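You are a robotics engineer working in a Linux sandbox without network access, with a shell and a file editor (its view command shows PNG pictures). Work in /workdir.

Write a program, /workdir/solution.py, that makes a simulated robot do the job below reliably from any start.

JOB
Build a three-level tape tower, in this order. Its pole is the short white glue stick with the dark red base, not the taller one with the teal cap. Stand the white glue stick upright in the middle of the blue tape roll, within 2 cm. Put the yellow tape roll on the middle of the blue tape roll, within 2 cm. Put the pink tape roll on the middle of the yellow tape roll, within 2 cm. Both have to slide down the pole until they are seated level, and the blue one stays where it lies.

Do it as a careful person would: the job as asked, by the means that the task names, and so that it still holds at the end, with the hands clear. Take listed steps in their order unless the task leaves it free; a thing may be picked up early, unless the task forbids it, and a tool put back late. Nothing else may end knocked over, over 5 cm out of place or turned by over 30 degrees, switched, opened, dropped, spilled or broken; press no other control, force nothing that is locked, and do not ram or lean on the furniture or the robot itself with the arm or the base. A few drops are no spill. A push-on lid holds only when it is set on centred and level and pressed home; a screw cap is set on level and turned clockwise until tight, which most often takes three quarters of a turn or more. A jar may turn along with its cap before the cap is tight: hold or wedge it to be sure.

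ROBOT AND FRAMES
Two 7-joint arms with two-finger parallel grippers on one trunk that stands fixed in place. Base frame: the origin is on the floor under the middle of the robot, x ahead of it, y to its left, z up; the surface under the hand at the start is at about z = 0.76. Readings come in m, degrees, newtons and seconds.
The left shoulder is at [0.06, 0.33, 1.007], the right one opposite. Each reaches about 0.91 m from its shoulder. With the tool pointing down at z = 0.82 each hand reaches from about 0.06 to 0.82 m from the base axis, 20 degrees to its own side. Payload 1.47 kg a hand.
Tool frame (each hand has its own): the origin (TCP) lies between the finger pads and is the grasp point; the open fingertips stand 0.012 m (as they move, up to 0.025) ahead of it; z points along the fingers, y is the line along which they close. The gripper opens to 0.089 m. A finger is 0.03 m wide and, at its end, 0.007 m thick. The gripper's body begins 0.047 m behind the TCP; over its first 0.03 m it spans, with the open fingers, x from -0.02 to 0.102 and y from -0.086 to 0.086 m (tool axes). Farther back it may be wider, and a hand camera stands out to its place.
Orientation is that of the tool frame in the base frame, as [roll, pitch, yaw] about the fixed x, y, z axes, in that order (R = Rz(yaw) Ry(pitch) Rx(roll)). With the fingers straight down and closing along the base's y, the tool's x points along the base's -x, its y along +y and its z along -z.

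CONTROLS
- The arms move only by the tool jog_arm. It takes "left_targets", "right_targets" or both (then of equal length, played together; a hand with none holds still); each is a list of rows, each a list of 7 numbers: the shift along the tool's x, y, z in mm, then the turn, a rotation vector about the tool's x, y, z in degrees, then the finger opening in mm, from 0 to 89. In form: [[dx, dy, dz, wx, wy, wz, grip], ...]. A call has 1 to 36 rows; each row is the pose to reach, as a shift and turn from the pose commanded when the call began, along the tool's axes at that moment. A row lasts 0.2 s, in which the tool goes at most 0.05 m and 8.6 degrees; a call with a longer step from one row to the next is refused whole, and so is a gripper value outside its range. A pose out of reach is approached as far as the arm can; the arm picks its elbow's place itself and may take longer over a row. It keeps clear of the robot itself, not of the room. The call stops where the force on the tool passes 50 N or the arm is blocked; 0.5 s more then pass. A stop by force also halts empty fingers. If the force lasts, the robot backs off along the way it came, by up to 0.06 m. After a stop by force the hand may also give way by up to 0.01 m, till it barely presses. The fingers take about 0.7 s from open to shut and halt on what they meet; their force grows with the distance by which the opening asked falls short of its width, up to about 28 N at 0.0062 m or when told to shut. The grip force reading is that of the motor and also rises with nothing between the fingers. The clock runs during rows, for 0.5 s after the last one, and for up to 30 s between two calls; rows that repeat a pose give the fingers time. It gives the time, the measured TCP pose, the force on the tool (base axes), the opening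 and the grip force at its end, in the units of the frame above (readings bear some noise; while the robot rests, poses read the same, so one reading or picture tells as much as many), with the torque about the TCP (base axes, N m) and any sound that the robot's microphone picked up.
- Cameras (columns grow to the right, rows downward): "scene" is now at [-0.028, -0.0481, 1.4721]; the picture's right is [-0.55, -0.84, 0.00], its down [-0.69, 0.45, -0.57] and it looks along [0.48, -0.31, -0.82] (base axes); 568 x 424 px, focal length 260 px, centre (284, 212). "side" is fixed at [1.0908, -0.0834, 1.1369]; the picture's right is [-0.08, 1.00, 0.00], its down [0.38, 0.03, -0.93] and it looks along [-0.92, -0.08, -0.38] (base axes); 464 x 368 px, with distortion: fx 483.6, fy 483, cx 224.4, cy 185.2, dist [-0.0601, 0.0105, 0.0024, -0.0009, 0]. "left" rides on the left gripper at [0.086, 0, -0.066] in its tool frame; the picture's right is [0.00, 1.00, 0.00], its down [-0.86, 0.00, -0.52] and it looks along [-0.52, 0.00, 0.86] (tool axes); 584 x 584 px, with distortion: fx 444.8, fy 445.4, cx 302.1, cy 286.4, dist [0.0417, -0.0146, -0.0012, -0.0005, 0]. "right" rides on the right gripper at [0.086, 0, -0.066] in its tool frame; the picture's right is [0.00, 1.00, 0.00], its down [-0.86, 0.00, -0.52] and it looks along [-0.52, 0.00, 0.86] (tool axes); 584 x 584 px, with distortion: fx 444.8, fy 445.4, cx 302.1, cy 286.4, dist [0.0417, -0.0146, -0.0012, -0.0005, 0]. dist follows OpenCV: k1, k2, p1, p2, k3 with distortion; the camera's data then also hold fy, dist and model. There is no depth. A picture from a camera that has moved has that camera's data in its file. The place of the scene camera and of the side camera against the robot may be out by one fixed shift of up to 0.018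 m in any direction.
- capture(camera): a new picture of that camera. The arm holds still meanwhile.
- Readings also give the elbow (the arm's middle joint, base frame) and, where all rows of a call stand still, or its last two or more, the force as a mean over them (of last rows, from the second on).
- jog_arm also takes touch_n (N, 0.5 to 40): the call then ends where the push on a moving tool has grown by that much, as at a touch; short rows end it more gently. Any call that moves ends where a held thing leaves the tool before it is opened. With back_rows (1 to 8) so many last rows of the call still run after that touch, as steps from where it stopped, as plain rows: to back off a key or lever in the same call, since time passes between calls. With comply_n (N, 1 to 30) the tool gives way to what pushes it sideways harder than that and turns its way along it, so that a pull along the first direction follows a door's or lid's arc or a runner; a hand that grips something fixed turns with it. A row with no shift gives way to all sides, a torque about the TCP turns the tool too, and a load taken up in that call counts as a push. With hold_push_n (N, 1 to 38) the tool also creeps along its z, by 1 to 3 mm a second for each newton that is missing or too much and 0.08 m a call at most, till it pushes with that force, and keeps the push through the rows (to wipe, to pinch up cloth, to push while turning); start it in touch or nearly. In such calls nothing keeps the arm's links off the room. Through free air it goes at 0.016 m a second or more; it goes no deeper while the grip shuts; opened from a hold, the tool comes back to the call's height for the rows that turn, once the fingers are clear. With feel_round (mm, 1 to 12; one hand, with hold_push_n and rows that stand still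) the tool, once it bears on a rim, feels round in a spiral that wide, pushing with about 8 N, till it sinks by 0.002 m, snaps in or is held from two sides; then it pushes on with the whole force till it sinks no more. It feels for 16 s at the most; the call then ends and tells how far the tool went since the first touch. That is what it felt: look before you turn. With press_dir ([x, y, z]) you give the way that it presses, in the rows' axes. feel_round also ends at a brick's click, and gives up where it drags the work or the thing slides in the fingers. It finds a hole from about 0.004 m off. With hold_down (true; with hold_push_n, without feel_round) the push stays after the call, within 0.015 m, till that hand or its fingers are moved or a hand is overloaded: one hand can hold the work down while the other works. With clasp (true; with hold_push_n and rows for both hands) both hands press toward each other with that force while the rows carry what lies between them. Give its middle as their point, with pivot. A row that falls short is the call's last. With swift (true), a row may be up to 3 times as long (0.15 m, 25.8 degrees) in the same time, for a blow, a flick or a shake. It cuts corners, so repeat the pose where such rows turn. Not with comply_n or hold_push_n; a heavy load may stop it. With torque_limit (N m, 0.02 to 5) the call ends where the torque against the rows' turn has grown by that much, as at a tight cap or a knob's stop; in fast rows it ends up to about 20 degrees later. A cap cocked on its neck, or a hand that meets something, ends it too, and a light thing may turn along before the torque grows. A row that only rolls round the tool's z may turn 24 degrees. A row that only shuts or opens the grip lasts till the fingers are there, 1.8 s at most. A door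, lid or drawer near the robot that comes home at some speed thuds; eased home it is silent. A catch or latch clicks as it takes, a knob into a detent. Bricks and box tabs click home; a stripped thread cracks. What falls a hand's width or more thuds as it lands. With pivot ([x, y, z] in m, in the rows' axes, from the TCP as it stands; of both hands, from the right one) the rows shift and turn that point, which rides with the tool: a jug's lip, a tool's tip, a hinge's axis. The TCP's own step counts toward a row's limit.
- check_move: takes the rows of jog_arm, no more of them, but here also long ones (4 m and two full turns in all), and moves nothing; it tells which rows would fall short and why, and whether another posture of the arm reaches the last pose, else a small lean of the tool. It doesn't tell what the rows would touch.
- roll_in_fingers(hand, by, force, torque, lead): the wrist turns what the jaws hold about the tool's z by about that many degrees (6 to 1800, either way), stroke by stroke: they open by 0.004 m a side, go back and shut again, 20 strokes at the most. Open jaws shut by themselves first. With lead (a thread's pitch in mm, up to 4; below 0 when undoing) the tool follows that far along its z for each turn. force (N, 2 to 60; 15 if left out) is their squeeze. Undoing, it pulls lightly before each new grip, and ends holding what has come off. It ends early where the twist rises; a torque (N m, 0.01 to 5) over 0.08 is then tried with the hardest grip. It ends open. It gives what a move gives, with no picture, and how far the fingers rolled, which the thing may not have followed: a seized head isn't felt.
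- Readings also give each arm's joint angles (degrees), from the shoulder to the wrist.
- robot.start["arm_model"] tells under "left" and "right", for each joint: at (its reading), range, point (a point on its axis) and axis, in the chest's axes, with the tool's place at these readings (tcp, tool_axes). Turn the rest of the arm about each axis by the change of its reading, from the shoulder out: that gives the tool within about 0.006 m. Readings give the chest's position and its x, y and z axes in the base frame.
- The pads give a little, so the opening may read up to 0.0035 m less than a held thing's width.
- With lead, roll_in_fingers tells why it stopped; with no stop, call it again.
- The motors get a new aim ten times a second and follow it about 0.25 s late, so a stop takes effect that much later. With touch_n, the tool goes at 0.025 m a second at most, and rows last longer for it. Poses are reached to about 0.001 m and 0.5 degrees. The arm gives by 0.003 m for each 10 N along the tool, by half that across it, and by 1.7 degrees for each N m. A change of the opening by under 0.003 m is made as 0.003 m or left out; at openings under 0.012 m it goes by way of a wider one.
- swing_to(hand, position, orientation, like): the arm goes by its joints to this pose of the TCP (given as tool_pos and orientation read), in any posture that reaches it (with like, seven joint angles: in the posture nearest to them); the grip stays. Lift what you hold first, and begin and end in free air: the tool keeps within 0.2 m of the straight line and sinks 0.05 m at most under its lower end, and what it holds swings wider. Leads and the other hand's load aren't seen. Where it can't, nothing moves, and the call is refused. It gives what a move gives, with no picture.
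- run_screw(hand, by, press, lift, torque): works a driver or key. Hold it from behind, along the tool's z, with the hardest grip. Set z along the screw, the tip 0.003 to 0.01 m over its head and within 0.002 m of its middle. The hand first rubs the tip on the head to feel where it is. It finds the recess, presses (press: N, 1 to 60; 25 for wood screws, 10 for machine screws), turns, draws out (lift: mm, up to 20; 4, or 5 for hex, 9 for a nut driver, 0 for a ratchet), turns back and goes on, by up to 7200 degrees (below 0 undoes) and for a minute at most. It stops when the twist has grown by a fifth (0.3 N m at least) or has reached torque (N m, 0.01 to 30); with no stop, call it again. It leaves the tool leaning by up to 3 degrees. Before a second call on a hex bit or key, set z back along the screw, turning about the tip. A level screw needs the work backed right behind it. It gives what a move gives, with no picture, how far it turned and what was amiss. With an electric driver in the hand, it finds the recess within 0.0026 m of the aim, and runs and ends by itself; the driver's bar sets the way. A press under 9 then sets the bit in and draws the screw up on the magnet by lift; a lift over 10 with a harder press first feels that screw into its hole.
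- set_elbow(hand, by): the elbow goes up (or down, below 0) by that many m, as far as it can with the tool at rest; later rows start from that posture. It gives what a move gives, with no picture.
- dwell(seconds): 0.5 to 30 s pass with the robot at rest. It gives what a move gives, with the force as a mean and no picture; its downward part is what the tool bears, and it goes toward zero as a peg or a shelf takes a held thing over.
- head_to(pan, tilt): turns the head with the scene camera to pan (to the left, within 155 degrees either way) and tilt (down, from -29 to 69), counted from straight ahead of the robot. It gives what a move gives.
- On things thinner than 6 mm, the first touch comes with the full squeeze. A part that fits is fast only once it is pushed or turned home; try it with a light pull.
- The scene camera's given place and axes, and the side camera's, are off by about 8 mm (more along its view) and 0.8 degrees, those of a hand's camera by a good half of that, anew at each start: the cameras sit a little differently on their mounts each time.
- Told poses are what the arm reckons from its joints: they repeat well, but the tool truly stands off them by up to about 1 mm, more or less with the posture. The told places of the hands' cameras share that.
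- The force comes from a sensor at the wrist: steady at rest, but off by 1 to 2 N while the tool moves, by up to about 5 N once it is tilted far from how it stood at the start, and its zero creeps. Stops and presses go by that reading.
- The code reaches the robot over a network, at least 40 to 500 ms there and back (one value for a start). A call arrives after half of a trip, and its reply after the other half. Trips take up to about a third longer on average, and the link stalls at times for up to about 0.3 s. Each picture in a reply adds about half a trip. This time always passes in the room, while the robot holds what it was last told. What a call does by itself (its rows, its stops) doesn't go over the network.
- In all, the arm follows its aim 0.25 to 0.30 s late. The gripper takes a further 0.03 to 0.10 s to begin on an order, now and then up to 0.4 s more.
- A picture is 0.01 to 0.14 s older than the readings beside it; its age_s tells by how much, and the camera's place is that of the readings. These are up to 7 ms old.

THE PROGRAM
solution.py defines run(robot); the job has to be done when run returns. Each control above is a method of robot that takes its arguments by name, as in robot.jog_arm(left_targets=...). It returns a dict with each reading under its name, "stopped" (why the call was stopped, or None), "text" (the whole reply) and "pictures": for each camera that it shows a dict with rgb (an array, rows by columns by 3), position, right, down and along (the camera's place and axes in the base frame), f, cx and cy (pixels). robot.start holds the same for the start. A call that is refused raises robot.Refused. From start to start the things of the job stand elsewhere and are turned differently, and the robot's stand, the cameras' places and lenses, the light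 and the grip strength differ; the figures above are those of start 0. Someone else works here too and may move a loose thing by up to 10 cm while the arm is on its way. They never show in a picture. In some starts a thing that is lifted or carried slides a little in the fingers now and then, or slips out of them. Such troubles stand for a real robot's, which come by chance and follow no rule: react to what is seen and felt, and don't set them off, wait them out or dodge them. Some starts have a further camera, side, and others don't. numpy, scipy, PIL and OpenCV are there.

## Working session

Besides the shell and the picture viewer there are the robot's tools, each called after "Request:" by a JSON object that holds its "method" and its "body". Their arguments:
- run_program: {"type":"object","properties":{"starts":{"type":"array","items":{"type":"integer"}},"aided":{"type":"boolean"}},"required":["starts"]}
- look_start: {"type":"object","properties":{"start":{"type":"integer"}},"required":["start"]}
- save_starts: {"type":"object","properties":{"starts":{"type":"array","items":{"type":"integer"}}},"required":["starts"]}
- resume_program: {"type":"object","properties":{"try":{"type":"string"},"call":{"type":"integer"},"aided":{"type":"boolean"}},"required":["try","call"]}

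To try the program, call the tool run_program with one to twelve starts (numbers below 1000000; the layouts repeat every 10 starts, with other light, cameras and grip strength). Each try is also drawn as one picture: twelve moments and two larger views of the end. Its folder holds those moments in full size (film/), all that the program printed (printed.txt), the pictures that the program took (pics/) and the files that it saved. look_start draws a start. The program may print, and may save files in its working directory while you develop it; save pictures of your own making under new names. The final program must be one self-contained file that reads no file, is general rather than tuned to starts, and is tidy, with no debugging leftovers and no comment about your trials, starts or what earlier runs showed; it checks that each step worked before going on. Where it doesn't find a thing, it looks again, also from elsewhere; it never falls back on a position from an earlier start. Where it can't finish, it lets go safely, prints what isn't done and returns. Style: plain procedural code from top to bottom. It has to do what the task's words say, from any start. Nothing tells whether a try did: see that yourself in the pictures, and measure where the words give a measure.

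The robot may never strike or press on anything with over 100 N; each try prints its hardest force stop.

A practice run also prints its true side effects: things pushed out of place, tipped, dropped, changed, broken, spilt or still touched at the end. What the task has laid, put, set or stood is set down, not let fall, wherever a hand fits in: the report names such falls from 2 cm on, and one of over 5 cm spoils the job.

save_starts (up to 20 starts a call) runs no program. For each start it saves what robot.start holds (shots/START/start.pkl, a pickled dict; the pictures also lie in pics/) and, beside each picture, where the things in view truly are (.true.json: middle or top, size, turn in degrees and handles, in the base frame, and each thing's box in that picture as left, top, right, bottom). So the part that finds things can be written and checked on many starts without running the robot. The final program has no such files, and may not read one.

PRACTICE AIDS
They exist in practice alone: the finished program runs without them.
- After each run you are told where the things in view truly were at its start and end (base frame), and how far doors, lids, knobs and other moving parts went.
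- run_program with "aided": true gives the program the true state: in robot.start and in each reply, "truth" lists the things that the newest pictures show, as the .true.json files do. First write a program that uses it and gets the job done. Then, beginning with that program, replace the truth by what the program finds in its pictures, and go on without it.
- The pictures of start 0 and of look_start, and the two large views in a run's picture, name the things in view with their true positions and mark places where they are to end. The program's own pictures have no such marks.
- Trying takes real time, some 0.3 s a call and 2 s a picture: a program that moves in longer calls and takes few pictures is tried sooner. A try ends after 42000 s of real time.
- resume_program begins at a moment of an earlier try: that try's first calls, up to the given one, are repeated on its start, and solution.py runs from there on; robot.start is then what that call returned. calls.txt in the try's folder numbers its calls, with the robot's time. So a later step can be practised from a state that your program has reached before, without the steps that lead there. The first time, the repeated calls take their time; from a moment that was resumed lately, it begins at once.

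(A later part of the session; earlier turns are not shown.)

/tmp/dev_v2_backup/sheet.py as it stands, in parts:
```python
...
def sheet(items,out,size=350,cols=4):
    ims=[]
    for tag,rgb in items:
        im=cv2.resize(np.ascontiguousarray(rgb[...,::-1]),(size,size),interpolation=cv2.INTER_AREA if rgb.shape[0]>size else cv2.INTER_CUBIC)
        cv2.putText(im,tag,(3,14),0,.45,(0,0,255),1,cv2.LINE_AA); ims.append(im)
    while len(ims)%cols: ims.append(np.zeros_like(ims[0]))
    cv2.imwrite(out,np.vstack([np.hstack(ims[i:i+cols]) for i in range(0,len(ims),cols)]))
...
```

```bash
cd /workdir && cat dev/part_job.py
```

```text
# ---------------------------------------------------------------- handling

def opening_of(hand):
    return state["readings"][hand + "_opening"]


def is_holding(hand):
    return opening_of(hand) > state["grip"][hand] + 0.002


def feel_hold(hand, name):
    require(abs(opening_of(hand) - state["held_width"]) < 0.0015, f"{TITLES[name]} has slipped in the fingers")


def see_hold(hand, name):
    """Measures how the held thing sits in the fingers now; gives the picture."""
    feel_hold(hand, name)
    view = look(hand)
    held = find_held(view, name, tool_pose(hand), state["held"])
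    require(held is not None, f"{TITLES[name]} does not sit properly in the fingers")
    state["held"] = held
    return view


def take(hand, name, grasp, held):
    """Takes a last look at a thing from close by, grasps it and lifts it."""
    middle, axis = middle_of(name), state["where"][name][1]
    above = max(0.035, height_of(name) * axis[2] - 0.014) * RISE
    travel(hand, grasp)
    state["grip"][hand] = opening_for(name)
    reach(hand, grasp + above, step=0.015)
    view = look(hand)
    if not (read_tower(view, 3) if name in state["built"] else name in note_things(view, name)):
        state["shunned"].append((hand, grasp))
        raise RuntimeError(f"{TITLES[name]} is not to be seen under the hand")
    require(gap(middle_of(name), middle) < 0.015 and state["where"][name][1] @ axis > 0.96,
            f"{TITLES[name]} is no longer where it was")
    grasp = grasp + [*(middle_of(name) - middle)[:2], 0.0, 0.0, 0.0]
    reach(hand, grasp + above)
    reach(hand, grasp, step=0.005, touch_n=4)
    state["load"], state["held"] = name, held
    grip(hand, 2 * radius_of(name) - 0.009)
    state["held_width"] = opening_of(hand)
    require(-0.004 < opening_of(hand) - 2 * radius_of(name) < 0.003, f"the fingers did not close on {TITLES[name]}")
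    move_load(hand, name, grasp + CARRY_HEIGHT * RISE)


def move_load(hand, name, stance):
    move(hand, stance, step=0.015)
    state["where"][name] = (on_table(held_foot(hand)), UP)
    feel_hold(hand, name)
    confirm(hand, stance)


def carry(hand, name, foot, heading):
    """Brings the held thing upright to a place in short legs, no higher than the way demands."""
    relief = relief_without(name)
    stances, beneath = route(hand, name, relief, foot, heading)
    for first in range(0, len(stances) - 1, 2):
        leg = slice(first, first + 3)
        points = np.vstack([hand_points(stance, opening_of(hand)) for stance in stances[leg]] + list(beneath[leg]))
        height = CARRY_HEIGHT
        while height < 0.105 and crowding(relief, points + height * UP) > 0:
            height += 0.01
        climb = stances[first][2] + height - stance_of(hand)[2]
        if climb > 0.005:
            move_load(hand, name, stance_of(hand) + climb * RISE)
        move_load(hand, name, stances[first + 2] + height * RISE)
    if foot[2] > held_foot(hand)[2] + 0.003:
        move_load(hand, name, holding_stance(state["held"], foot, heading))


def lower(hand, name, foot):
    """Lowers the held thing till it touches; gives how far above the expected place that was."""
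    seated = holding_stance(state["held"], foot, stance_of(hand)[3])
    touched = (move(hand, seated + 0.006 * RISE, step=0.004, touch_n=2)
               or move(hand, seated - 0.008 * RISE, step=0.001, touch_n=2))
    feel_hold(hand, name)
    require(touched, f"{TITLES[name]} found nothing to rest on")
    return stance_of(hand)[2] - seated[2]


def release(hand):
    state["fallen"] = None if is_holding(hand) else state["load"]
    grip(hand, opening_of(hand) + 0.02)
    state["load"] = None
    move(hand, raised(stance_of(hand)), step=0.015)


def stack(hand, name):
    """Lines the held piece up with the tower by sight, and sets it on its seat."""
    see_hold(hand, name)
    misses = 0
    for _ in range(5):
        rolls = len(set(state["built"]) - {"stick"})
        clear = (rolls * ROLL_HEIGHT if name == "stick" else STICK_HEIGHT) + 0.015
        expected = seat_of(name)
        cost, heading = best_heading(hand, name, state["held"], stance_of(hand), expected, relief_without(name))
        require(np.isfinite(cost), f"the tower is out of reach with this hold on {TITLES[name]}")
        for back, higher in ((STANDOFF, 0.0), (0.11, 0.0), (0.08, 0.08)):
            carry(hand, name, on_table(expected - back * bearing(heading), clear + higher), heading)
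            found = read_tower(see_hold(hand, name), rolls)
            if found:
                break
        require(found, "the tower is no longer where it was")
        require(name == "stick" or "stick" in state["built"], "the pole does not stand")
        require(name != "pink" or "yellow" in state["built"], "the yellow roll is not on the tower")
        if back > STANDOFF or gap(seat_of(name), expected) > 0.015:
            continue
        move_load(hand, name, holding_stance(state["held"], on_table(seat_of(name), clear), heading))
        see_hold(hand, name)
        over = holding_stance(state["held"], on_table(seat_of(name), clear), heading)
        move_load(hand, name, over)
        if lower(hand, name, seat_of(name)) < 0.006:
            release(hand)
            return
        move_load(hand, name, over)
        misses += 1
        require(misses < 2, f"{TITLES[name]} does not go down to its seat")
    raise RuntimeError(f"{TITLES[name]} could not be lined up with the tower")


def set_aside(hand, name, spots, twists=ANY_TWIST):
    """Sets the held thing down on the nearest of these spots that the hand can serve well."""
    relief, foot, here = relief_without(name), held_foot(hand), stance_of(hand)
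    options = [(*best_heading(hand, name, state["held"], here, spot, relief, twists), spot) for spot in spots[:30]]
    options = [option for option in options if np.isfinite(option[0])]
    require(options, f"there is no room to put {TITLES[name]} down")
    _, heading, spot = min(options, key=lambda option: option[0] + 10 * gap(option[2], foot))
    lean = holding_stance(state["held"], spot, heading)[4] - here[4]
    if gap(spot, foot) > 0.005 or abs(lean) > 5 or twists is SIDEWAYS:
        carry(hand, name, spot, heading)
    lower(hand, name, spot)
    release(hand)


def put_down_nearby(hand, name):
    state["held_width"] = opening_of(hand)
    see_hold(hand, name)
    set_aside(hand, name, free_spots(relief_without(name), held_foot(hand), radius_of(name) + 0.012))


def empty_hand():
    """Sets down whatever the working hand still holds, opens it and lifts it clear."""
    hand, name = state["hand"], state["load"]
    if name and is_holding(hand) and not succeeds(put_down_nearby, hand, name) and is_holding(hand):
        here = stance_of(hand)
        move(hand, here + (state["table"] + 0.034 - here[2]) * RISE, step=0.002, touch_n=2)
    if state["load"]:
        release(hand)


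def transfer(name):
    """Fetches a piece and brings it to the tower, or one stop nearer to it."""
    locate(name)
    hand, grasp, held, spot, twists = plan(name)
    take(hand, name, grasp, held)
    if spot is None:
        stack(hand, name)
    else:
        set_aside(hand, name, [spot], twists)
        state["stops"] += 1


def reseat(name):
    """Takes a piece that has fallen into its place, and seats it properly by touch."""
    state["fallen"] = None
    hand, grasp, held, _, _ = plan(name)
    take(hand, name, grasp, held)
    see_hold(hand, name)
    lower(hand, name, seat_of(name))
    release(hand)


# ---------------------------------------------------------------- the job

def next_step():
    """Checks the tower and moves the first piece that it lacks, if there is one."""
    for hand in SIDE:
        if hand not in state["mount"]:
            calibrate(hand)
    require(state["mount"], "no tape roll is in plain sight")
    inspect_tower()
    if state["fallen"] in state["built"]:
        reseat(state["fallen"])
    elif missing_pieces():
        transfer(missing_pieces()[0])
    else:
        state["done"] = True


def is_stuck():
    latest = state["complaints"][-MOST_REPEATS:]
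    return len(latest) == MOST_REPEATS and len(set(latest)) == 1


def run(robot):
    state.update(robot=robot, readings=dict(robot.start), table=NOMINAL_TABLE, mount={}, where={}, built=[],
                 relief=np.full(CELLS.shape[:2], 0.1), shunned=[], complaints=[], stops=0, done=False,
                 hand="left", load=None, fallen=None, grip={hand: WIDE_OPEN for hand in SIDE})
    for _ in range(MOST_STEPS):
        if not succeeds(next_step):
            succeeds(empty_hand)
        if state["done"] or is_stuck():
            break
    if state["mount"] and not state["done"]:
        succeeds(inspect_tower)
    for hand in SIDE:
        succeeds(park, hand)
    missing = [TITLES[name] for name in missing_pieces()]
    print("Not in place: " + ", ".join(missing) if missing else "The tower stands.")
```

```bash
cd /workdir && ls runs/020_start322/pics | head -150 | tr '\n' ' '; cat dev/part_dev.py; cat dev/build.sh; cat dev/sheet.py
```

```text
000_left.json 000_left.png 000_right.json 000_right.png 000_scene.json 000_scene.png 000_side.json 000_side.png 007_left.json 007_left.png 009_left.json 009_left.png 012_left.json 012_left.png 014_left.json 014_left.png 017_left.json 017_left.png 021_right.json 021_right.png 023_right.json 023_right.png 026_right.json 026_right.png 028_right.json 028_right.png 031_right.json 031_right.png 035_left.json 035_left.png 038_left.json 038_left.png 041_left.json 041_left.png 048_left.json 048_left.png 059_left.json 059_left.png 061_left.json 061_left.png 065_left.json 065_left.png 083_left.json 083_left.png 085_left.json 085_left.png 093_left.json 093_left.png 110_left.json 110_left.png 112_left.json 112_left.png 115_left.json 115_left.png 121_left.json 121_left.png 123_left.json 123_left.png 129_left.json 129_left.png 131_left.json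 131_left.png 135_left.json 135_left.png 150_left.json 150_left.png 152_left.json 152_left.png 155_left.json 155_left.png 171_left.json 171_left.png 173_left.json 173_left.png 177_left.json 177_left.png 182_left.json 182_left.png 184_left.json 184_left.png 194_left.json 194_left.png 197_left.json 197_left.png 200_left.json 200_left.png 205_left.json 205_left.png 207_left.json 207_left.png 216_left.json 216_left.png 218_left.json 218_left.png 222_left.json 222_left.png 227_left.json 227_left.png 230_left.json 230_left.png 240_left.json 240_left.png 242_left.json 242_left.png 246_left.json 246_left.png 251_left.json 251_left.png 256_left.json 256_left.png 258_left.json 258_left.png 266_left.json 266_left.png 268_left.json 268_left.png 271_left.json 271_left.png 277_left.json 277_left.png 285_left.json 285_left.png 287_left.json 287_left.png 295_left.json 295_left.png 297_left.json 297_left.png 300_left.json 300_left.png 306_left.json 306_left.png 314_left.json 314_left.png 316_left.json 316_left.png 324_left.json 324_left.png 

# ================= development wrapper
import pickle, time, builtins, traceback
DEV = dict(log=[], truth={}, calls=0)
def dlog(*a):
    with open("detail.txt", "a") as f:
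        f.write(" ".join(str(b) for b in a) + "\n")
def print(*a):
    dlog("PRINT", *a); builtins.print(state["readings"].get("time_s"), *a)
def _short(t):
    return {"empty glue stick": "stick"}.get(t["name"], t["name"].replace(" washi tape", ""))
def _truth(r):
    for t in r.get("truth", []) or []:
        DEV["truth"][_short(t)] = t
class _Spy:
    def __init__(s, robot):
        s.r, s.start, s.Refused = robot, robot.start, robot.Refused
    def jog_arm(s, **k):
        r = s.r.jog_arm(**k); DEV["calls"] += 1; _truth(r)
        hand = [q for q in k if q.endswith("_targets")][0][:-8]
        t = r["text"]; snd = [l for l in t.split("\n") if any(w in l.lower() for w in ("sound", "thud", "heard", "microph"))]
        dlog(f"  #{DEV['calls']} {r['time_s']} {hand[0]} n{len(k[hand+'_targets'])} {np.round(r[hand+'_tool_pos'],4)} {np.round(r[hand+'_orientation']).astype(int)} j {np.round(r[hand+'_joint angles']).astype(int)} o {r[hand+'_opening']} F {r[hand+'_ft_force']} {(r['stopped'] or '')[:150]} {snd if snd else ''}")
        return r
    def swing_to(s, **k):
        hand = k["hand"]; before = state["readings"][hand + "_joint angles"]
        r = s.r.swing_to(**k); DEV["calls"] += 1
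        dlog(f"  SWING #{DEV['calls']} {r['time_s']} {hand} {np.round(before).astype(int)} -> {np.round(r[hand+'_joint angles']).astype(int)} {r[hand+'_tool_pos']} {r[hand+'_orientation']} {r['stopped']} {r['text'][:200]!r}")
        return r
    def capture(s, camera):
        r = s.r.capture(camera=camera); DEV["calls"] += 1; _truth(r)
        tag = ">".join(f.name for f in traceback.extract_stack()[-6:-2] if f.name not in ("run", "_run", "<module>", "wrapped"))
        DEV["log"].append(dict(tag=tag, hand=camera, pic=r["pictures"][camera], pose=tool_pose(camera), truth=r.get("truth"), opening=opening_of(camera),
                               mount=state["mount"].get(camera), table=state["table"], load=state["load"], held=state.get("held"), call=DEV["calls"], built=list(state["built"])))
        dlog(f" #{DEV['calls']} pic {len(DEV['log'])-1} {tag}", [(_short(t), t["centre"], t.get("tilt")) for t in r.get("truth", []) or [] if _short(t) in ("stick", *ROLLS)])
        return r
    def __getattr__(s, n):
        return getattr(s.r, n)
def _fmt(x):
    if isinstance(x, np.ndarray): return np.round(x, 4).tolist() if x.size < 10 else "arr"
    if isinstance(x, dict): return "view"
    if isinstance(x, (tuple, list)): return [_fmt(y) for y in x[:6]]
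    return round(x, 4) if isinstance(x, float) else x
def _trace(name):
    f = globals()[name]
    def wrapped(*a, **k):
        t = time.time(); r = f(*a, **k)
        dlog(f"* {name}", [_fmt(b) for b in a if isinstance(b, (str, int))], "->", _fmt(r), f"{time.time()-t:.1f}s")
        if name in ("note_things", "read_tower"): dlog("    where", {n: _fmt(p[0]) + ([_fmt(p[1])] if p[1][2] < .999 else []) for n, p in state["where"].items()}, state["built"])
        return r
    globals()[name] = wrapped
for _n in ("note_things", "read_tower", "find_held", "plan", "solve_mount", "lower", "fit_tipped"):
    _trace(_n)
_run = run
def run(robot):
    try:
        _run(_Spy(robot))
    finally:
        pickle.dump(DEV["log"], open("log.pkl", "wb"))
        pickle.dump({k: v for k, v in state.items() if k in ("relief", "where", "mount", "table", "built")}, open("state.pkl", "wb"))
#!/bin/bash
# build.sh [extra parts...]  -> ../solution.py
cd /workdir/dev
cat part_head.py part_see.py part_move.py part_plan.py part_job.py > final.py
cat final.py "$@" > ../solution.py
python3 -m py_compile ../solution.py && wc -l final.py; rm -rf ../__pycache__
import sys,pickle,cv2,numpy as np
def sheet(items,out,size=350,cols=4):
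    ims=[]
    for tag,rgb in items:
        im=cv2.resize(np.ascontiguousarray(rgb[...,::-1]),(size,size),interpolation=cv2.INTER_AREA if rgb.shape[0]>size else cv2.INTER_CUBIC)
        cv2.putText(im,tag,(3,14),0,.45,(0,0,255),1,cv2.LINE_AA); ims.append(im)
    while len(ims)%cols: ims.append(np.zeros_like(ims[0]))
    cv2.imwrite(out,np.vstack([np.hstack(ims[i:i+cols]) for i in range(0,len(ims),cols)]))
if __name__=='__main__':
    L=pickle.load(open(sys.argv[1]+'/log.pkl','rb'))
    idx=[int(a) for a in sys.argv[2].split(',')]
    sheet([(f"{i} {L[i]['tag']}",L[i]['pic']['rgb']) for i in idx],'/workdir/view/a.png')
```

```bash
cd /workdir && cat dev/part_head.py dev/part_move.py
```

```text
"""Builds a tape tower: the glue stick into the blue roll, then the yellow and the pink roll over it.

Lengths are in metres and angles in degrees. A thing's pose is a pair: the middle of its
underside and its axis. A hand's stance is five numbers: the place of its TCP, its heading (the
side that its camera is on) and its tilt (how far the fingers lean toward that side).
A step that finds something amiss raises RuntimeError; run() then empties the hand and looks anew.
"""
import cv2
import numpy as np
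from scipy.optimize import least_squares
from scipy.spatial.transform import Rotation

UP = np.array([0.0, 0.0, 1.0])
RISE = np.array([0.0, 0.0, 1.0, 0.0, 0.0])
SIDE = {"left": 1.0, "right": -1.0}

ROLL_RADIUS, CORE_RADIUS, HOLE_RADIUS, ROLL_HEIGHT = 0.0212, 0.017, 0.0152, 0.015
STICK_RADIUS, MOUTH_RADIUS = 0.0095, 0.0074
BAND_HEIGHT, BODY_HEIGHT, SCREW_HEIGHT, STICK_HEIGHT = 0.0093, 0.060, 0.073, 0.074
ROLLS = ("blue", "yellow", "pink", "green")
PIECES = ("stick", "yellow", "pink")
TITLES = {"stick": "the glue stick", **{name: f"the {name} roll" for name in ROLLS}}

# Colours as log(red / green) and log(blue / green) against the white of the table,
# then the shares of that colour from which it begins to count and counts in full.
TINTS = {"blue": (-0.36, 0.10, 0.0, 0.9), "yellow": (0.29, -0.79, 0.38, 0.9), "pink": (0.26, -0.05, 0.0, 0.65),
         "green": (-0.28, -0.10, 0.0, 0.9), "red": (0.62, -0.18, 0.15, 0.9)}

MOST_STEPS, MOST_REPEATS = 25, 6
GOOD_FIT, FAIR_FIT = 0.42, 0.33
NOMINAL_TABLE = 0.76
CARRY_HEIGHT, TRAVEL_HEIGHT, SURVEY_HEIGHT = 0.03, 0.14, 0.30
STANDOFF = 0.04
WIDE_OPEN = 0.089
LONGEST_STRETCH = 0.638
ANY_TWIST, SIDEWAYS = np.arange(-140, 141, 20), np.array([-90, 90])
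BAD_WAY = 100.0
CELL = 0.005
CELLS = np.stack(np.meshgrid(np.arange(0.3, 1.0, CELL), np.arange(-0.6, 0.6, CELL), 0.0, indexing="ij"), -1)[:, :, 0]

state = {}


# ---------------------------------------------------------------- moving

def tool_pose(hand):
    readings = state["readings"]
    turn = Rotation.from_euler("xyz", readings[hand + "_orientation"], degrees=True)
    return np.array(readings[hand + "_tool_pos"]), turn.as_matrix()


def shoulder(hand):
    return np.array([0.06, 0.33 * SIDE[hand], 1.007])


def azimuth(hand, place):
    """The direction of a place as seen from a hand's shoulder."""
    return np.degrees(np.arctan2(place[1] - shoulder(hand)[1], place[0] - shoulder(hand)[0]))


def frame(heading, tilt):
    """The tool's axes, as columns."""
    outward, lean = bearing(heading), np.radians(tilt)
    return np.column_stack([outward * np.cos(lean) + UP * np.sin(lean), bearing(heading - 90),
                            outward * np.sin(lean) - UP * np.cos(lean)])


def stretch(hand, stance):
    """How far the arm has to stretch, from the shoulder to the wrist."""
    fingers = frame(*stance[3:])[:, 2]
    wrist = stance[:3] - 0.247 * fingers - shoulder(hand)
    return np.hypot(np.linalg.norm(wrist - (wrist @ fingers) * fingers) - 0.076, wrist @ fingers)


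def within_reach(hand, stance):
    """The stance, drawn toward the shoulder if the elbow would have to straighten."""
    excess = max(0.0, stretch(hand, stance) - LONGEST_STRETCH)
    return stance - [*excess * bearing(azimuth(hand, stance)), 0.0, 0.0]


def stance_of(hand):
    """The hand's stance; the wrist joint tells which of the equal headings it has turned to."""
    tcp, turn = tool_pose(hand)
    heading = np.degrees(np.arctan2(turn[0, 1], -turn[1, 1]))
    wrist = SIDE[hand] * state["readings"][hand + "_joint angles"][6] + azimuth(hand, tcp)
    return np.array([*tcp, heading + 360 * round((wrist - heading) / 360),
                     np.degrees(np.arctan2(turn[2, 0], -turn[2, 2]))])


def jog(hand, rows, **guard):
    rows = [[*map(float, row), 1000 * state["grip"][hand]] for row in rows]
    state["readings"].update(state["robot"].jog_arm(**{hand + "_targets": rows}, **guard))
    return state["readings"]["stopped"]


def grip(hand, opening):
    state["grip"][hand] = min(opening, WIDE_OPEN)
    jog(hand, np.zeros((2, 6)))


def move(hand, goal, step=0.03, **guard):
    """Goes straight to a stance; tells whether the motion was stopped on the way."""
    for _ in range(6):
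        here, (tcp, turn) = stance_of(hand), tool_pose(hand)
        way = goal - here
        count = int(np.ceil(max(1, np.linalg.norm(way[:3]) / step, np.hypot(*way[3:]) / 7.5)))
        most = 20 if abs(way[3]) > 150 else 34
        stances = [within_reach(hand, here + way * k / count) for k in range(1, min(count, most) + 1)]
        rows = [[*1000 * (stance[:3] - tcp) @ turn,
                 *Rotation.from_matrix(turn.T @ frame(*stance[3:])).as_rotvec(degrees=True)] for stance in stances]
        if jog(hand, rows + rows[-1:], **guard):
            return True
        if count <= most:
            break
    return False


def is_at(hand, stance, slack=1.0):
    miss = stance_of(hand) - stance
    return np.linalg.norm(miss[:3]) < 0.003 * slack and np.hypot(*miss[3:]) < 2 * slack


def confirm(hand, goal):
    """Makes sure that the hand is in a stance; one that it missed is shunned from then on."""
    if not is_at(hand, goal, 1.5):
        state["shunned"].append((hand, goal))
        raise RuntimeError(f"the {hand} hand did not get to where it was sent")


def reach(hand, goal, **options):
    move(hand, goal, **options)
    confirm(hand, goal)


def raised(stance):
    """The stance, lifted if need be to where an empty hand clears the things on the table."""
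    return stance + max(0.0, state["table"] + TRAVEL_HEIGHT - stance[2]) * RISE


def fly(hand, goal):
    """Goes up, then across to a stance at travel height or more."""
    for stance in (raised(stance_of(hand)), raised(goal)):
        if not is_at(hand, stance):
            require(not move(hand, stance), f"the {hand} hand was stopped on its way")
    require(is_at(hand, raised(goal), 10), f"the {hand} arm got stuck on its way")


def is_wound_up(hand):
    """Whether the elbow has swung round, or the wrist has flipped over."""
    joints = state["readings"][hand + "_joint angles"]
    swung = joints[0] + SIDE[hand] * azimuth(hand, tool_pose(hand)[0])
    return abs(swung) > 70 or abs(joints[4]) > 90 or joints[5] < 0


def unwind(hand):
    """Swings an empty arm back to its usual posture, high above the table."""
    here = stance_of(hand)
    heading = azimuth(hand, here)
    place = on_table(shoulder(hand) + np.clip(gap(here, shoulder(hand)), 0.4, 0.52) * bearing(heading), 0.26)
    succeeds(fly, hand, np.array([*place, heading, 0.0]))
    require(stance_of(hand)[2] > state["table"] + 0.1, f"the {hand} hand is too low to swing")
    state["readings"].update(state["robot"].swing_to(
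        hand=hand, position=place.tolist(), orientation=[180.0, 0.0, float(heading)],
        like=[float(-SIDE[hand] * heading), 0.0, 0.0, 110.0, 0.0, 70.0, 0.0]))


def cruise(hand, goal):
    """Flies an empty hand; an arm that gets stuck or wound up gets a second try from its usual posture."""
    if not succeeds(fly, hand, goal) or is_wound_up(hand):
        succeeds(unwind, hand)
        fly(hand, goal)


def park(hand):
    place = on_table([0.40, 0.46 * SIDE[hand]], 0.24)
    cruise(hand, np.array([*place, azimuth(hand, place), 0.0]))


def travel(hand, goal):
    """Brings an empty hand over the table, after the other one has made room."""
    park("left" if hand == "right" else "right")
    state["grip"][hand] = WIDE_OPEN
    state["hand"] = hand
    cruise(hand, goal)


# ---------------------------------------------------------------- looking

def look(hand):
    view = make_view(state["robot"].capture(camera=hand)["pictures"][hand], hand)
    if hand in state["mount"]:
        carve(view)
    return view


def look_at(hand, place, height=TRAVEL_HEIGHT):
    """Takes a picture from above a place, or from as near to it as the hand gets."""
    heading = azimuth(hand, place)
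    distance = np.clip(gap(place, shoulder(hand)) - 0.015, 0.36, 0.72)
    tilt = np.interp(distance, [0.40, 0.55], [12, 25])
    travel(hand, np.array([*on_table(shoulder(hand) + distance * bearing(heading), height), heading, tilt]))
    return look(hand)


def hand_for(place):
    """The hand that looks at a place: the one at work, unless the other is much nearer."""
    return min(state["mount"], key=lambda hand: gap(place, shoulder(hand)) - 0.15 * (hand == state["hand"]))


def viewpoints(place):
    """Places and heights to look at, beginning with the likeliest place and spreading out."""
    others = sorted(grid([0.48, 0.70], np.arange(-0.5, 0.51, 0.2)), key=lambda other: gap(other, place))
    return [(place, TRAVEL_HEIGHT), (place, SURVEY_HEIGHT)] + [(other, TRAVEL_HEIGHT + 0.03) for other in others]


def note_things(view, wanted=None):
    """Records the poses of the loose things in a picture; gives their names."""
    seen = []
    for name in ("stick", *ROLLS):
        pose = None if name in state["built"] else find_thing(view, name, name == wanted)
        if pose is not None:
            state["where"][name] = pose
            seen.append(name)
    return seen


def locate(name):
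    """Looks for a loose thing, first where it was last seen and then all over the table."""
    for place, height in viewpoints(last_place(name)):
        if name in note_things(look_at(hand_for(place), place, height), name):
            return
    raise RuntimeError(f"{TITLES[name]} is nowhere to be seen")


def read_tower(view, most):
    """Records the tower in a picture, with at most so many rolls; tells whether it is there."""
    for level in reversed(range(most)):
        roll, mark = fit_flat_roll(view, ROLLS[level], level)
        if mark < GOOD_FIT:
            continue
        pole = find_pole(view, roll[0])
        if level == 0 or pole is not None or gap(roll[0], last_place("blue")) < 0.014:
            for below in range(level + 1):
                state["where"][ROLLS[below]] = (on_table(roll[0], below * ROLL_HEIGHT), UP)
            state["built"] = list(ROLLS[:level + 1])
            if pole is not None:
                state["where"]["stick"] = pole
                state["built"].append("stick")
            return True
    return False


def missing_pieces():
    return [name for name in PIECES if name not in state["built"]]


def inspect_tower():
    """Looks for the tower and records, from close above it, which pieces are in their places."""
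    for place, height in viewpoints(last_place("blue")):
        if read_tower(look_at(hand_for(place), place, height), 3):
            found = last_place("blue")
            close = gap(found, place) < 0.03 and height == TRAVEL_HEIGHT
            if close or read_tower(look_at(hand_for(found), found), 3):
                return
    raise RuntimeError("the blue roll is nowhere to be seen")


# ---------------------------------------------------------------- the cameras' mounts

def sightings(view):
    """For each roll in plain sight: where the middle of its top lies in the camera's frame."""
    found = []
    for name in set(note_things(view)) - {"stick"}:
        foot = state["where"][name][0]
        along = foot + np.outer(np.linspace(-0.012, 0.012, 9), unit(foot + ROLL_HEIGHT * UP - view["eye"]))
        (foot, _), mark = fit_upright(lambda *poses: roll_score(view, name, *poses), along, 0.001, 0.001)
        if mark > 0.6:
            found.append((view["told"], name, view["axes"] @ (foot + ROLL_HEIGHT * UP - view["eye"])))
    return found


def solve_mount(sights):
    """The mount's error and the table's height that make the sightings agree; and the worst misfit."""
    names = sorted({name for _, name, _ in sights})

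    def misfits(values):
        out = [values[:3] / 0.005, values[3:6] / 0.01, [(values[6] - state["table"]) / 0.0015]]
        for told, name, local in sights:
            eye, axes = corrected(told, values[:6])
            place = values[7:].reshape(-1, 2)[names.index(name)]
            miss = axes @ (np.array([*place, values[6] + ROLL_HEIGHT]) - eye) - local
            depth = miss @ unit(local)
            out += [(miss - depth * unit(local)) / 0.0003, [depth / (0.015 * np.linalg.norm(local))]]
        return np.concatenate(out)

    first = np.concatenate([np.zeros(6), [state["table"]], *[last_place(name)[:2] for name in names]])
    result = least_squares(misfits, first, x_scale=0.001, loss="soft_l1")
    return result.x[:6], result.x[6], np.abs(result.fun[7:]).max()


def calibrate(hand):
    """Finds how a hand's camera truly sits, from pictures of the rolls taken from all sides."""
    rounds = ((-100, 0, 0.14, 0.0), (-40, 0, 0.21, 0.04), (0, 20, 0.14, 0.01), (80, 0, 0.14, 0.0))
    for x, y in ((0.6, 0.17), (0.6, 0.0), (0.6, 0.34), (0.48, 0.1)):
        views = [look_at(hand, np.array([x, y * SIDE[hand]]), SURVEY_HEIGHT)]
        sights = sightings(views[0])
        if not sights:
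            continue
        anchor = min((name for _, name, _ in sights), key=lambda name: abs(gap(last_place(name), shoulder(hand)) - 0.5))
        for twist, tilt, height, back in rounds:
            heading = azimuth(hand, last_place(anchor))
            distance = min(gap(last_place(anchor), shoulder(hand)) - back, 0.64)
            place = on_table(shoulder(hand) + distance * bearing(heading), height)
            travel(hand, np.array([*place, heading + twist, tilt]))
            views.append(look(hand))
            sights += sightings(views[-1])
        mount, table, worst = solve_mount(sights)
        if worst < 4 and sum(name == anchor for _, name, _ in sights) == len(views):
            state["mount"][hand], state["table"] = mount, table
            for view in views:
                view["eye"], view["axes"] = corrected(view["told"], mount)
                carve(view)
            return
```

```bash
cd /workdir && cat dev/part_plan.py
```

```text
# ---------------------------------------------------------------- room on the table

def carve(view):
    """Lowers the relief wherever the camera sees bare table through the air above it."""
    for height in np.arange(0.0, 0.1, 0.01):
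        free = sample(view, "bare", CELLS + (state["table"] + height) * UP) > 0.5
        state["relief"][free] = np.minimum(state["relief"][free], height)


def relief_without(name):
    """How high things may reach above each cell of the table, leaving one thing out."""
    seen, known = state["relief"].copy(), np.zeros(CELLS.shape[:2])
    for other, (foot, axis) in state["where"].items():
        distance = np.min([gap(CELLS, foot + along * axis) for along in np.linspace(0, height_of(other), 5)], axis=0)
        seen[distance < radius_of(other) + 0.012] = 0.0
        if other != name:
            top = foot[2] + height_of(other) * max(axis[2], 0) + radius_of(other) * np.hypot(*axis[:2])
            known = np.maximum(known, (top - state["table"]) * (distance < radius_of(other) + CELL))
    return np.maximum(seen, known)


def crowding(relief, points):
    """The share of these points that may touch something."""
    cells = np.clip(np.round((points - CELLS[0, 0])[:, :2] / CELL).astype(int), 0, np.array(relief.shape) - 1)
    heights = relief[cells[:, 0], cells[:, 1]]
    return np.mean((heights > 0) & (points[:, 2] < state["table"] + heights + 0.005))


def hand_parts(stance, opening):
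    """Points all over the fingers with their links, and over the camera's underside and the back of the hand."""
    x, side, depth, z = grid(np.linspace(-0.018, 0.018, 4), [-1, 1], [0, 0.5, 1], np.linspace(-0.047, 0.024, 6)).T
    y = side * (opening / 2 + depth * np.interp(z, [-0.047, 0.024], [0.05, 0.012]))
    body = grid(np.linspace(-0.02, 0.105, 10), np.linspace(-0.035, 0.035, 5), [-0.047])
    back = grid([-0.04], np.linspace(-0.04, 0.04, 5), np.linspace(-0.16, -0.07, 5))
    turn = frame(*stance[3:])
    return [stance[:3] + part @ turn.T for part in (np.column_stack([x, y, z]), np.vstack([body, back]))]


def hand_points(stance, opening):
    return np.vstack(hand_parts(stance, opening))


def disc_points(middle, radius):
    points = grid(np.linspace(-1, 1, 9), np.linspace(-1, 1, 9), [0.0])
    return middle + radius * points[np.linalg.norm(points, axis=1) < 1.01]


def free_spots(relief, near, room):
    """Bare places with so much room around them, the nearest first."""
    spots = [on_table(spot) for spot in [near, *grid(np.arange(0.42, 0.79, 0.03), np.arange(-0.39, 0.4, 0.03))]]
    return sorted((spot for spot in spots if crowding(relief, disc_points(spot, room)) == 0),
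                  key=lambda spot: gap(spot, near))


# ---------------------------------------------------------------- choosing stances

def suits_arm(hand, stance):
    """Whether the arm gets there without straightening its elbow or wrist, or running out of twist."""
    outward = azimuth(hand, stance)
    return (0.25 < stretch(hand, stance) < LONGEST_STRETCH - 0.013 and abs(stance[3] - outward) < 150
            and frame(*stance[3:])[:, 2] @ bearing(outward) < 0.55)


def awkwardness(hand, stance):
    """How much speaks against working in a stance: reach, twist and tilt; infinite if it is impossible."""
    fingers, body = (points[:, 2].min() - state["table"] for points in hand_parts(stance, 0.0))
    clears_table = fingers > -0.005 and body > 0.012 and -45 < stance[4] < 68
    if not (clears_table and suits_arm(hand, stance) and suits_arm(hand, raised(stance))):
        return np.inf
    return (abs(stance[3] - azimuth(hand, stance)) / 300 + abs(stance[4] - 5) / 100
            + 10 * max(0.0, stretch(hand, raised(stance)) - 0.58) + 2 * max(0.0, -SIDE[hand] * stance[1]))


def hindrance(hand, name, stance, relief):
    """How much is in the open hand's way in a stance, as far as pictures and earlier misses tell."""
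    misses = sum(max(0.0, 1 - gap(missed, stance) / 0.05) for other, missed in state["shunned"]
                 if other == hand and abs(missed[3] - stance[3]) < 30)
    return misses + 10 * crowding(relief, hand_points(stance, opening_for(name)))


def opening_for(name):
    """The opening with which the fingers come down around a thing; a tipped one often lies against something."""
    return 2 * radius_of(name) + (0.012 if is_tipped(name) else 0.024)


def grasp_stance(name, heading, tilt, along):
    """The stance in which the pads hold a thing so far along its axis, as deep as the table allows."""
    foot, axis = state["where"][name]
    fingers = frame(heading, tilt)[:, 2]
    tips = foot + along * axis + 0.012 * fingers
    tips[2] = max(tips[2], state["table"] + 0.002 + 0.015 * abs(np.sin(np.radians(tilt))))
    return np.array([*tips - (0.0254 if name == "stick" else 0.0238) * fingers, heading, tilt])


def in_hand(pose, stance):
    """A thing's pose in the frame of a tool whose fingers have centred it."""
    turn = frame(*stance[3:])
    return (pose[0] - stance[:3]) @ turn * [1, 0, 1], unit(pose[1] @ turn * [1, 0, 1])


def held_foot(hand):
    tcp, turn = tool_pose(hand)
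    return tcp + turn @ state["held"][0]


def holding_stance(held, foot, heading):
    """The stance in which a held thing is upright with its underside at a place."""
    tilt = np.degrees(np.arctan2(held[1][0], -held[1][2]))
    return np.array([*foot - frame(heading, tilt) @ held[0], heading, tilt])


def best_heading(hand, name, held, origin, foot, relief, twists=ANY_TWIST):
    """The cost and the heading of the best way to set a held thing down at a place, coming from a stance."""
    options = []
    for heading in azimuth(hand, foot) + twists:
        stance = holding_stance(held, foot, heading)
        cost = awkwardness(hand, stance)
        if np.isfinite(cost):
            cost += hindrance(hand, name, stance, relief)
            before = on_table(foot - STANDOFF * bearing(heading), 0.04)
            detour = gap(before, origin) - gap(foot, origin)
            cost += crowding(relief, disc_points(before, 0.02)) + 6 * (detour + STANDOFF)
            cost += BAD_WAY * (not all(suits_arm(hand, on_way) for on_way in np.linspace(origin, stance, 6)[1:-1]))
        options.append((cost, heading))
    return min(options)


def seat_of(name):
    """Where a piece's underside belongs on the tower."""
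    if name == "stick":
        return on_table(last_place("blue"))
    return on_table(last_place("stick"), ROLLS.index(name) * ROLL_HEIGHT)


def grasps_for(name, relief):
    """The least hindered ways to take a thing, as cost, hand and stance, the best first."""
    foot, axis = state["where"][name]
    lean = np.degrees(np.arctan2(axis[1], axis[0]))
    alongs = [ROLL_HEIGHT / 2] if name != "stick" else [0.046, 0.006, 0.06] if is_tipped(name) else [0.046]
    grasps = []
    for hand in state["mount"]:
        outward = azimuth(hand, foot)
        if is_tipped(name):
            choices = grid(outward + (lean - outward + np.array([0, 180])) % 360 - 180, np.arange(-30, 61, 10), alongs)
        else:
            choices = grid(outward + ANY_TWIST, [0, 10, 20, 30], alongs)
        for heading, tilt, along in choices:
            grasp = grasp_stance(name, heading, tilt, along)
            cost = awkwardness(hand, grasp) + 0.1 * (hand != state["hand"]) + 0.2 * (along != alongs[0])
            if np.isfinite(cost):
                grasps.append((hindrance(hand, name, grasp, relief), cost, hand, grasp))
    bearable = min([option[0] for option in grasps], default=0.0) + 0.25 * (1 + state["stops"])
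    return sorted(((cost + hindered, hand, grasp) for hindered, cost, hand, grasp in grasps if hindered < bearable),
                  key=lambda option: option[0])


def plan(name):
    """The hand, its grasp, the piece's pose in it, and the spot and twists of a stop, if it needs one.

    A piece that no one hand can bring to the tower is passed on by way of the table. A tipped one
    is first stood up; where the arm can't do that, it is laid down in the open, across the arm.
    """
    relief = relief_without(name)
    pose, grasps = state["where"][name], grasps_for(name, relief)
    if is_tipped(name):
        as_it_lies, nearer = (on_table(middle_of(name)), UP), on_table([0.52, pose[0][1]])
        aims = [(pose, spot, ANY_TWIST) for spot in free_spots(relief, middle_of(name), 0.06)[:12]]
        aims += [(as_it_lies, spot, SIDEWAYS) for room in (0.1, 0.06) for spot in free_spots(relief, nearer, room)]
    else:
        aims = [(pose, spot, ANY_TWIST) for spot in [None, *free_spots(relief, last_place("blue"), 0.06)]]
    for base, spot, twists in aims:
        least, best, foot = BAD_WAY, None, seat_of(name) if spot is None else spot
        for cost, hand, grasp in grasps:
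            held = in_hand(base, grasp)
            if cost < least:
                cost += best_heading(hand, name, held, grasp, foot, relief, twists)[0]
            if cost < least:
                least, best = cost, (hand, grasp, held, spot, twists)
        if best:
            return best
    raise RuntimeError(f"{TITLES[name]} is out of reach")


def route(hand, name, relief, end, heading):
    """Stances at table level along which to carry a thing, bowed so as to pass beside others."""
    start, here = held_foot(hand), stance_of(hand)
    turn = holding_stance(state["held"], end, heading)[3:] - here[3:]
    legs = int(np.ceil(max(1, gap(start, end) / 0.04, np.hypot(*turn) / 45)))
    shares = np.linspace(0, 1, 2 * legs + 1)
    routes = []
    for bow in (0.0, 0.1, -0.1, 0.2, -0.2, 0.35, -0.35, 0.5, -0.5):
        feet = [on_table(start + share * (end - start) + bow * np.sin(np.pi * share) * np.cross(end - start, UP))
                for share in shares]
        stances = np.array([holding_stance(state["held"], foot, here[3] + share * turn[0])
                            for foot, share in zip(feet, shares)])
        stances[:, 4] = here[4] + shares * turn[1]
        beneath = np.array([disc_points(foot, radius_of(name) + 0.01) for foot in feet])
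        trouble = crowding(relief, np.vstack(beneath)) + (not all(suits_arm(hand, stance) for stance in stances))
        routes.append((trouble, stances, beneath))
    return min(routes, key=lambda option: option[0])[1:]
```

```bash
cd /workdir && cat > /tmp/s322.py <<'E'
import sys,cv2,numpy as np
sys.path.insert(0,'dev')
from sheet import sheet
def go(ids,out):
    sheet([(str(i),cv2.imread(f'runs/020_start322/pics/{i:03d}_left.png')[...,::-1]) for i in ids],out,size=330,cols=5)
go([38,41,48,59,61,65,83,85,93,110,112,115,121,123,129,131,135,150,152,155],'view/s322a.png')
go([171,173,177,182,184,194,197,200,205,207,216,218,222,227,230,240,242,246,251,256],'view/s322b.png')
E
python3 /tmp/s322.py
```

```text
(no output)
```

View /workdir/view/s322a.png

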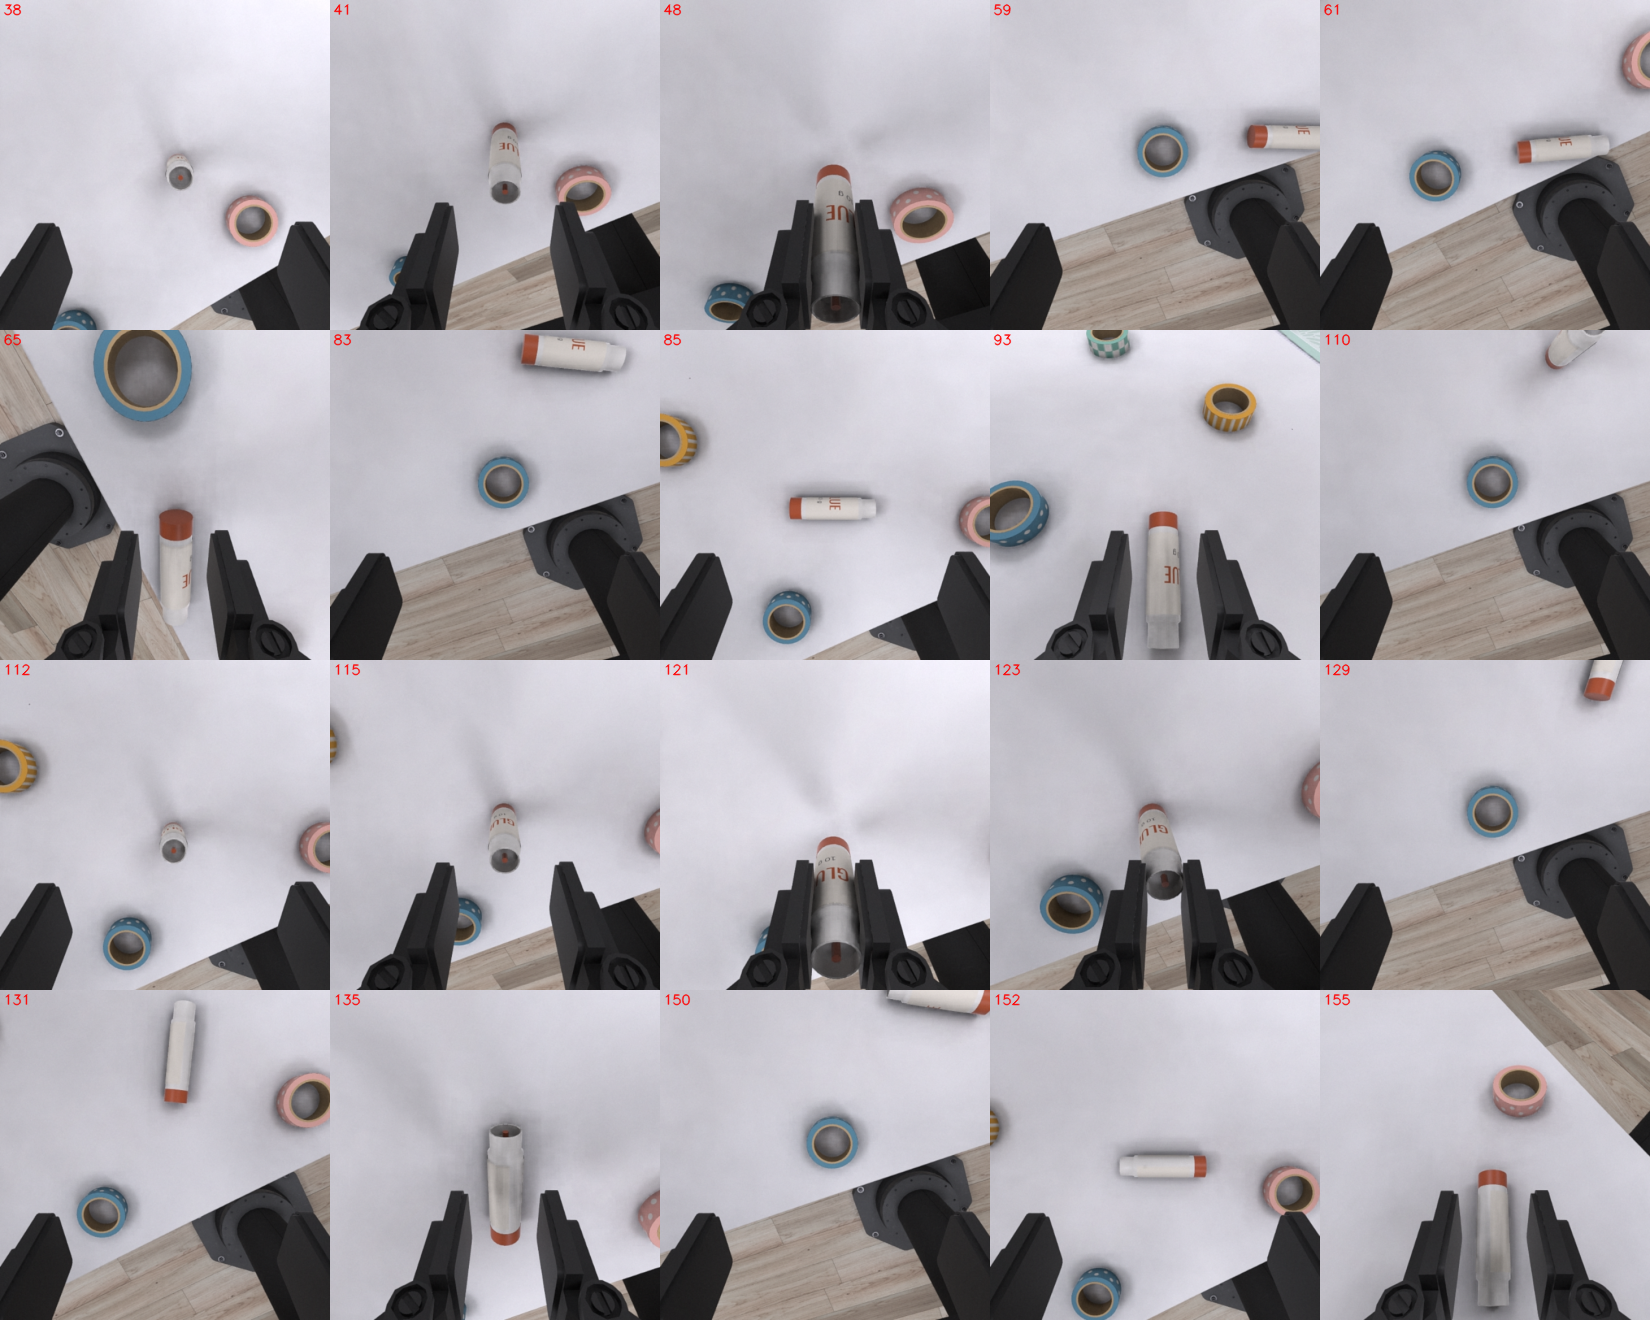

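View /workdir/view/s322b.png

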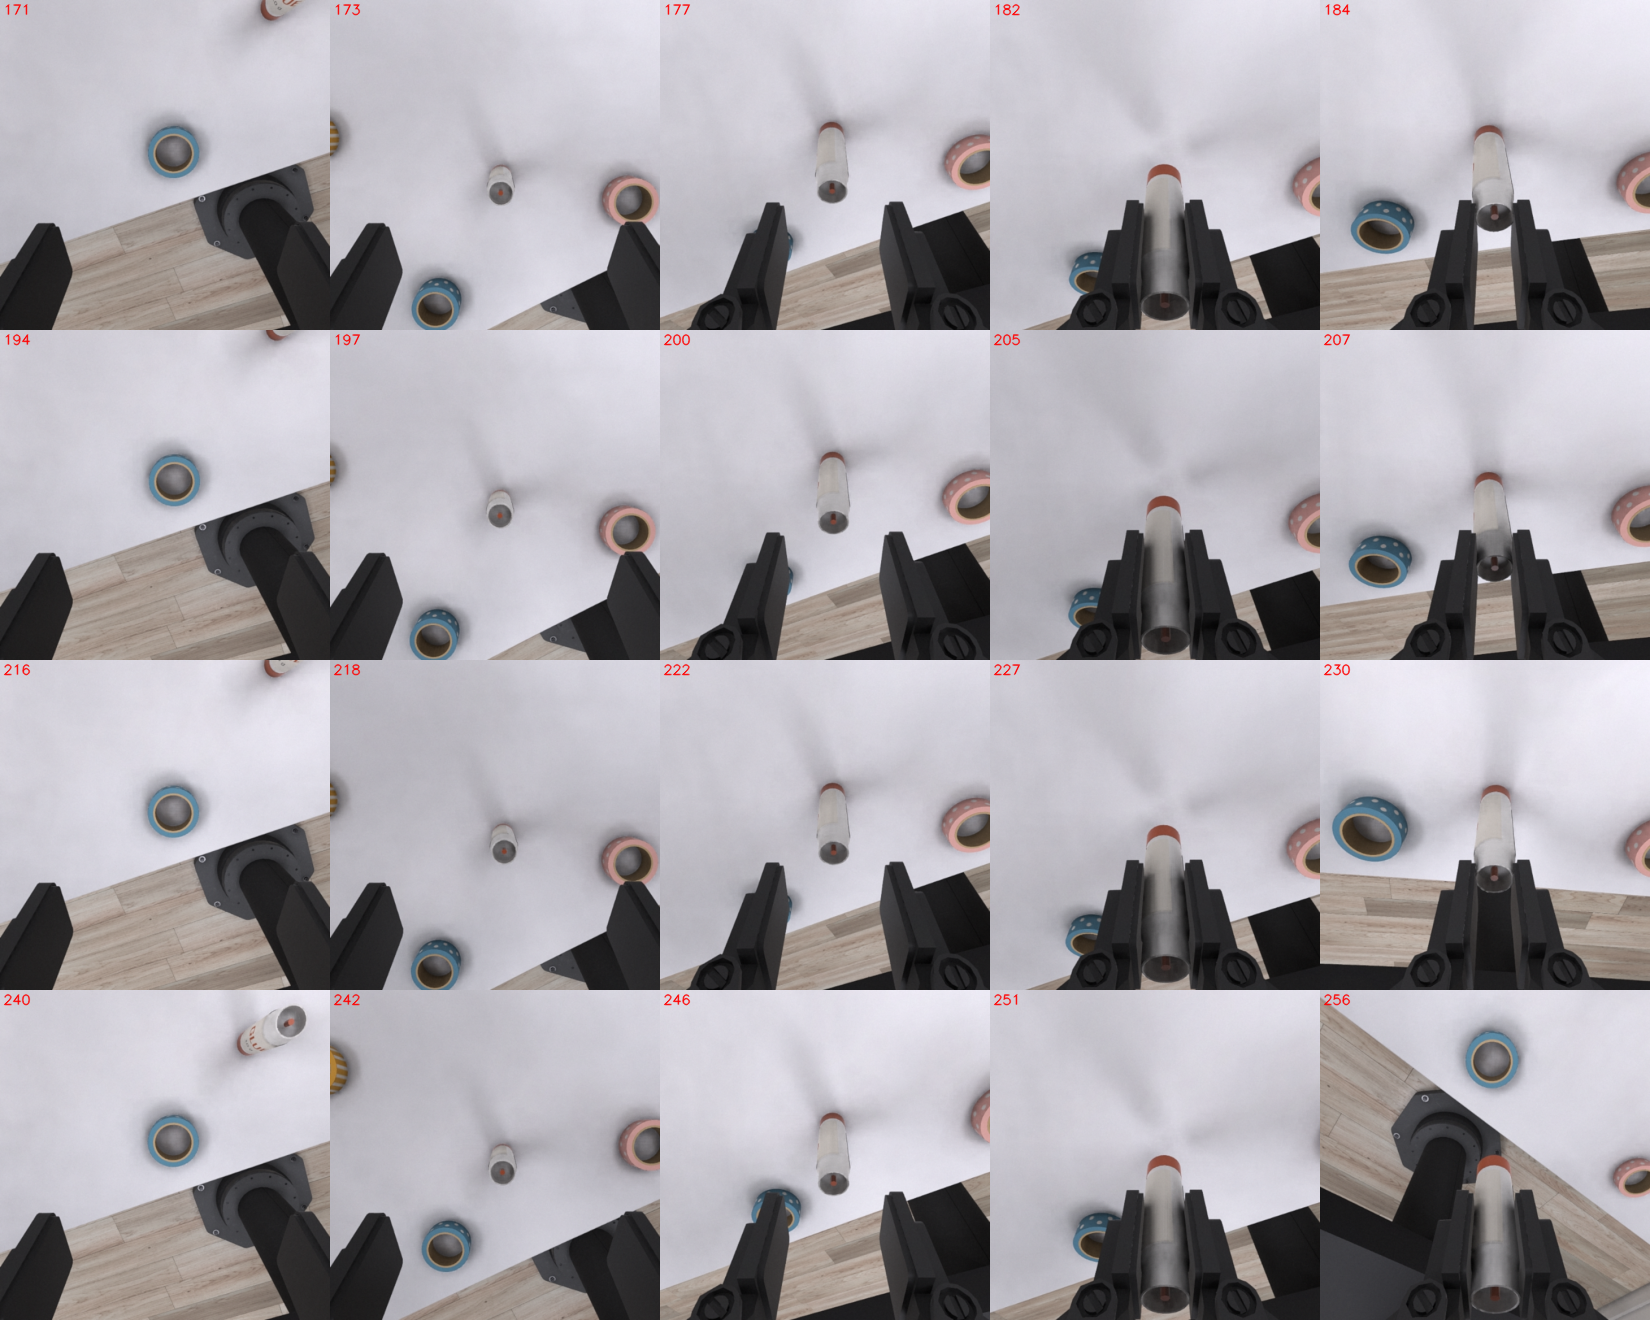

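```bash
cd /workdir/dev && cp ../solution.py /workdir/dev/v4/solution_final.py && sed -i "s/ o {r\[hand+'_opening'\]} F/ o {r[hand+'_opening']} g {r[hand+'_grasp_force']} F/" part_dev.py && grep -c "_grasp_force" part_dev.py && ./build.sh part_dev.py
```

```text
1
1094 final.py
```

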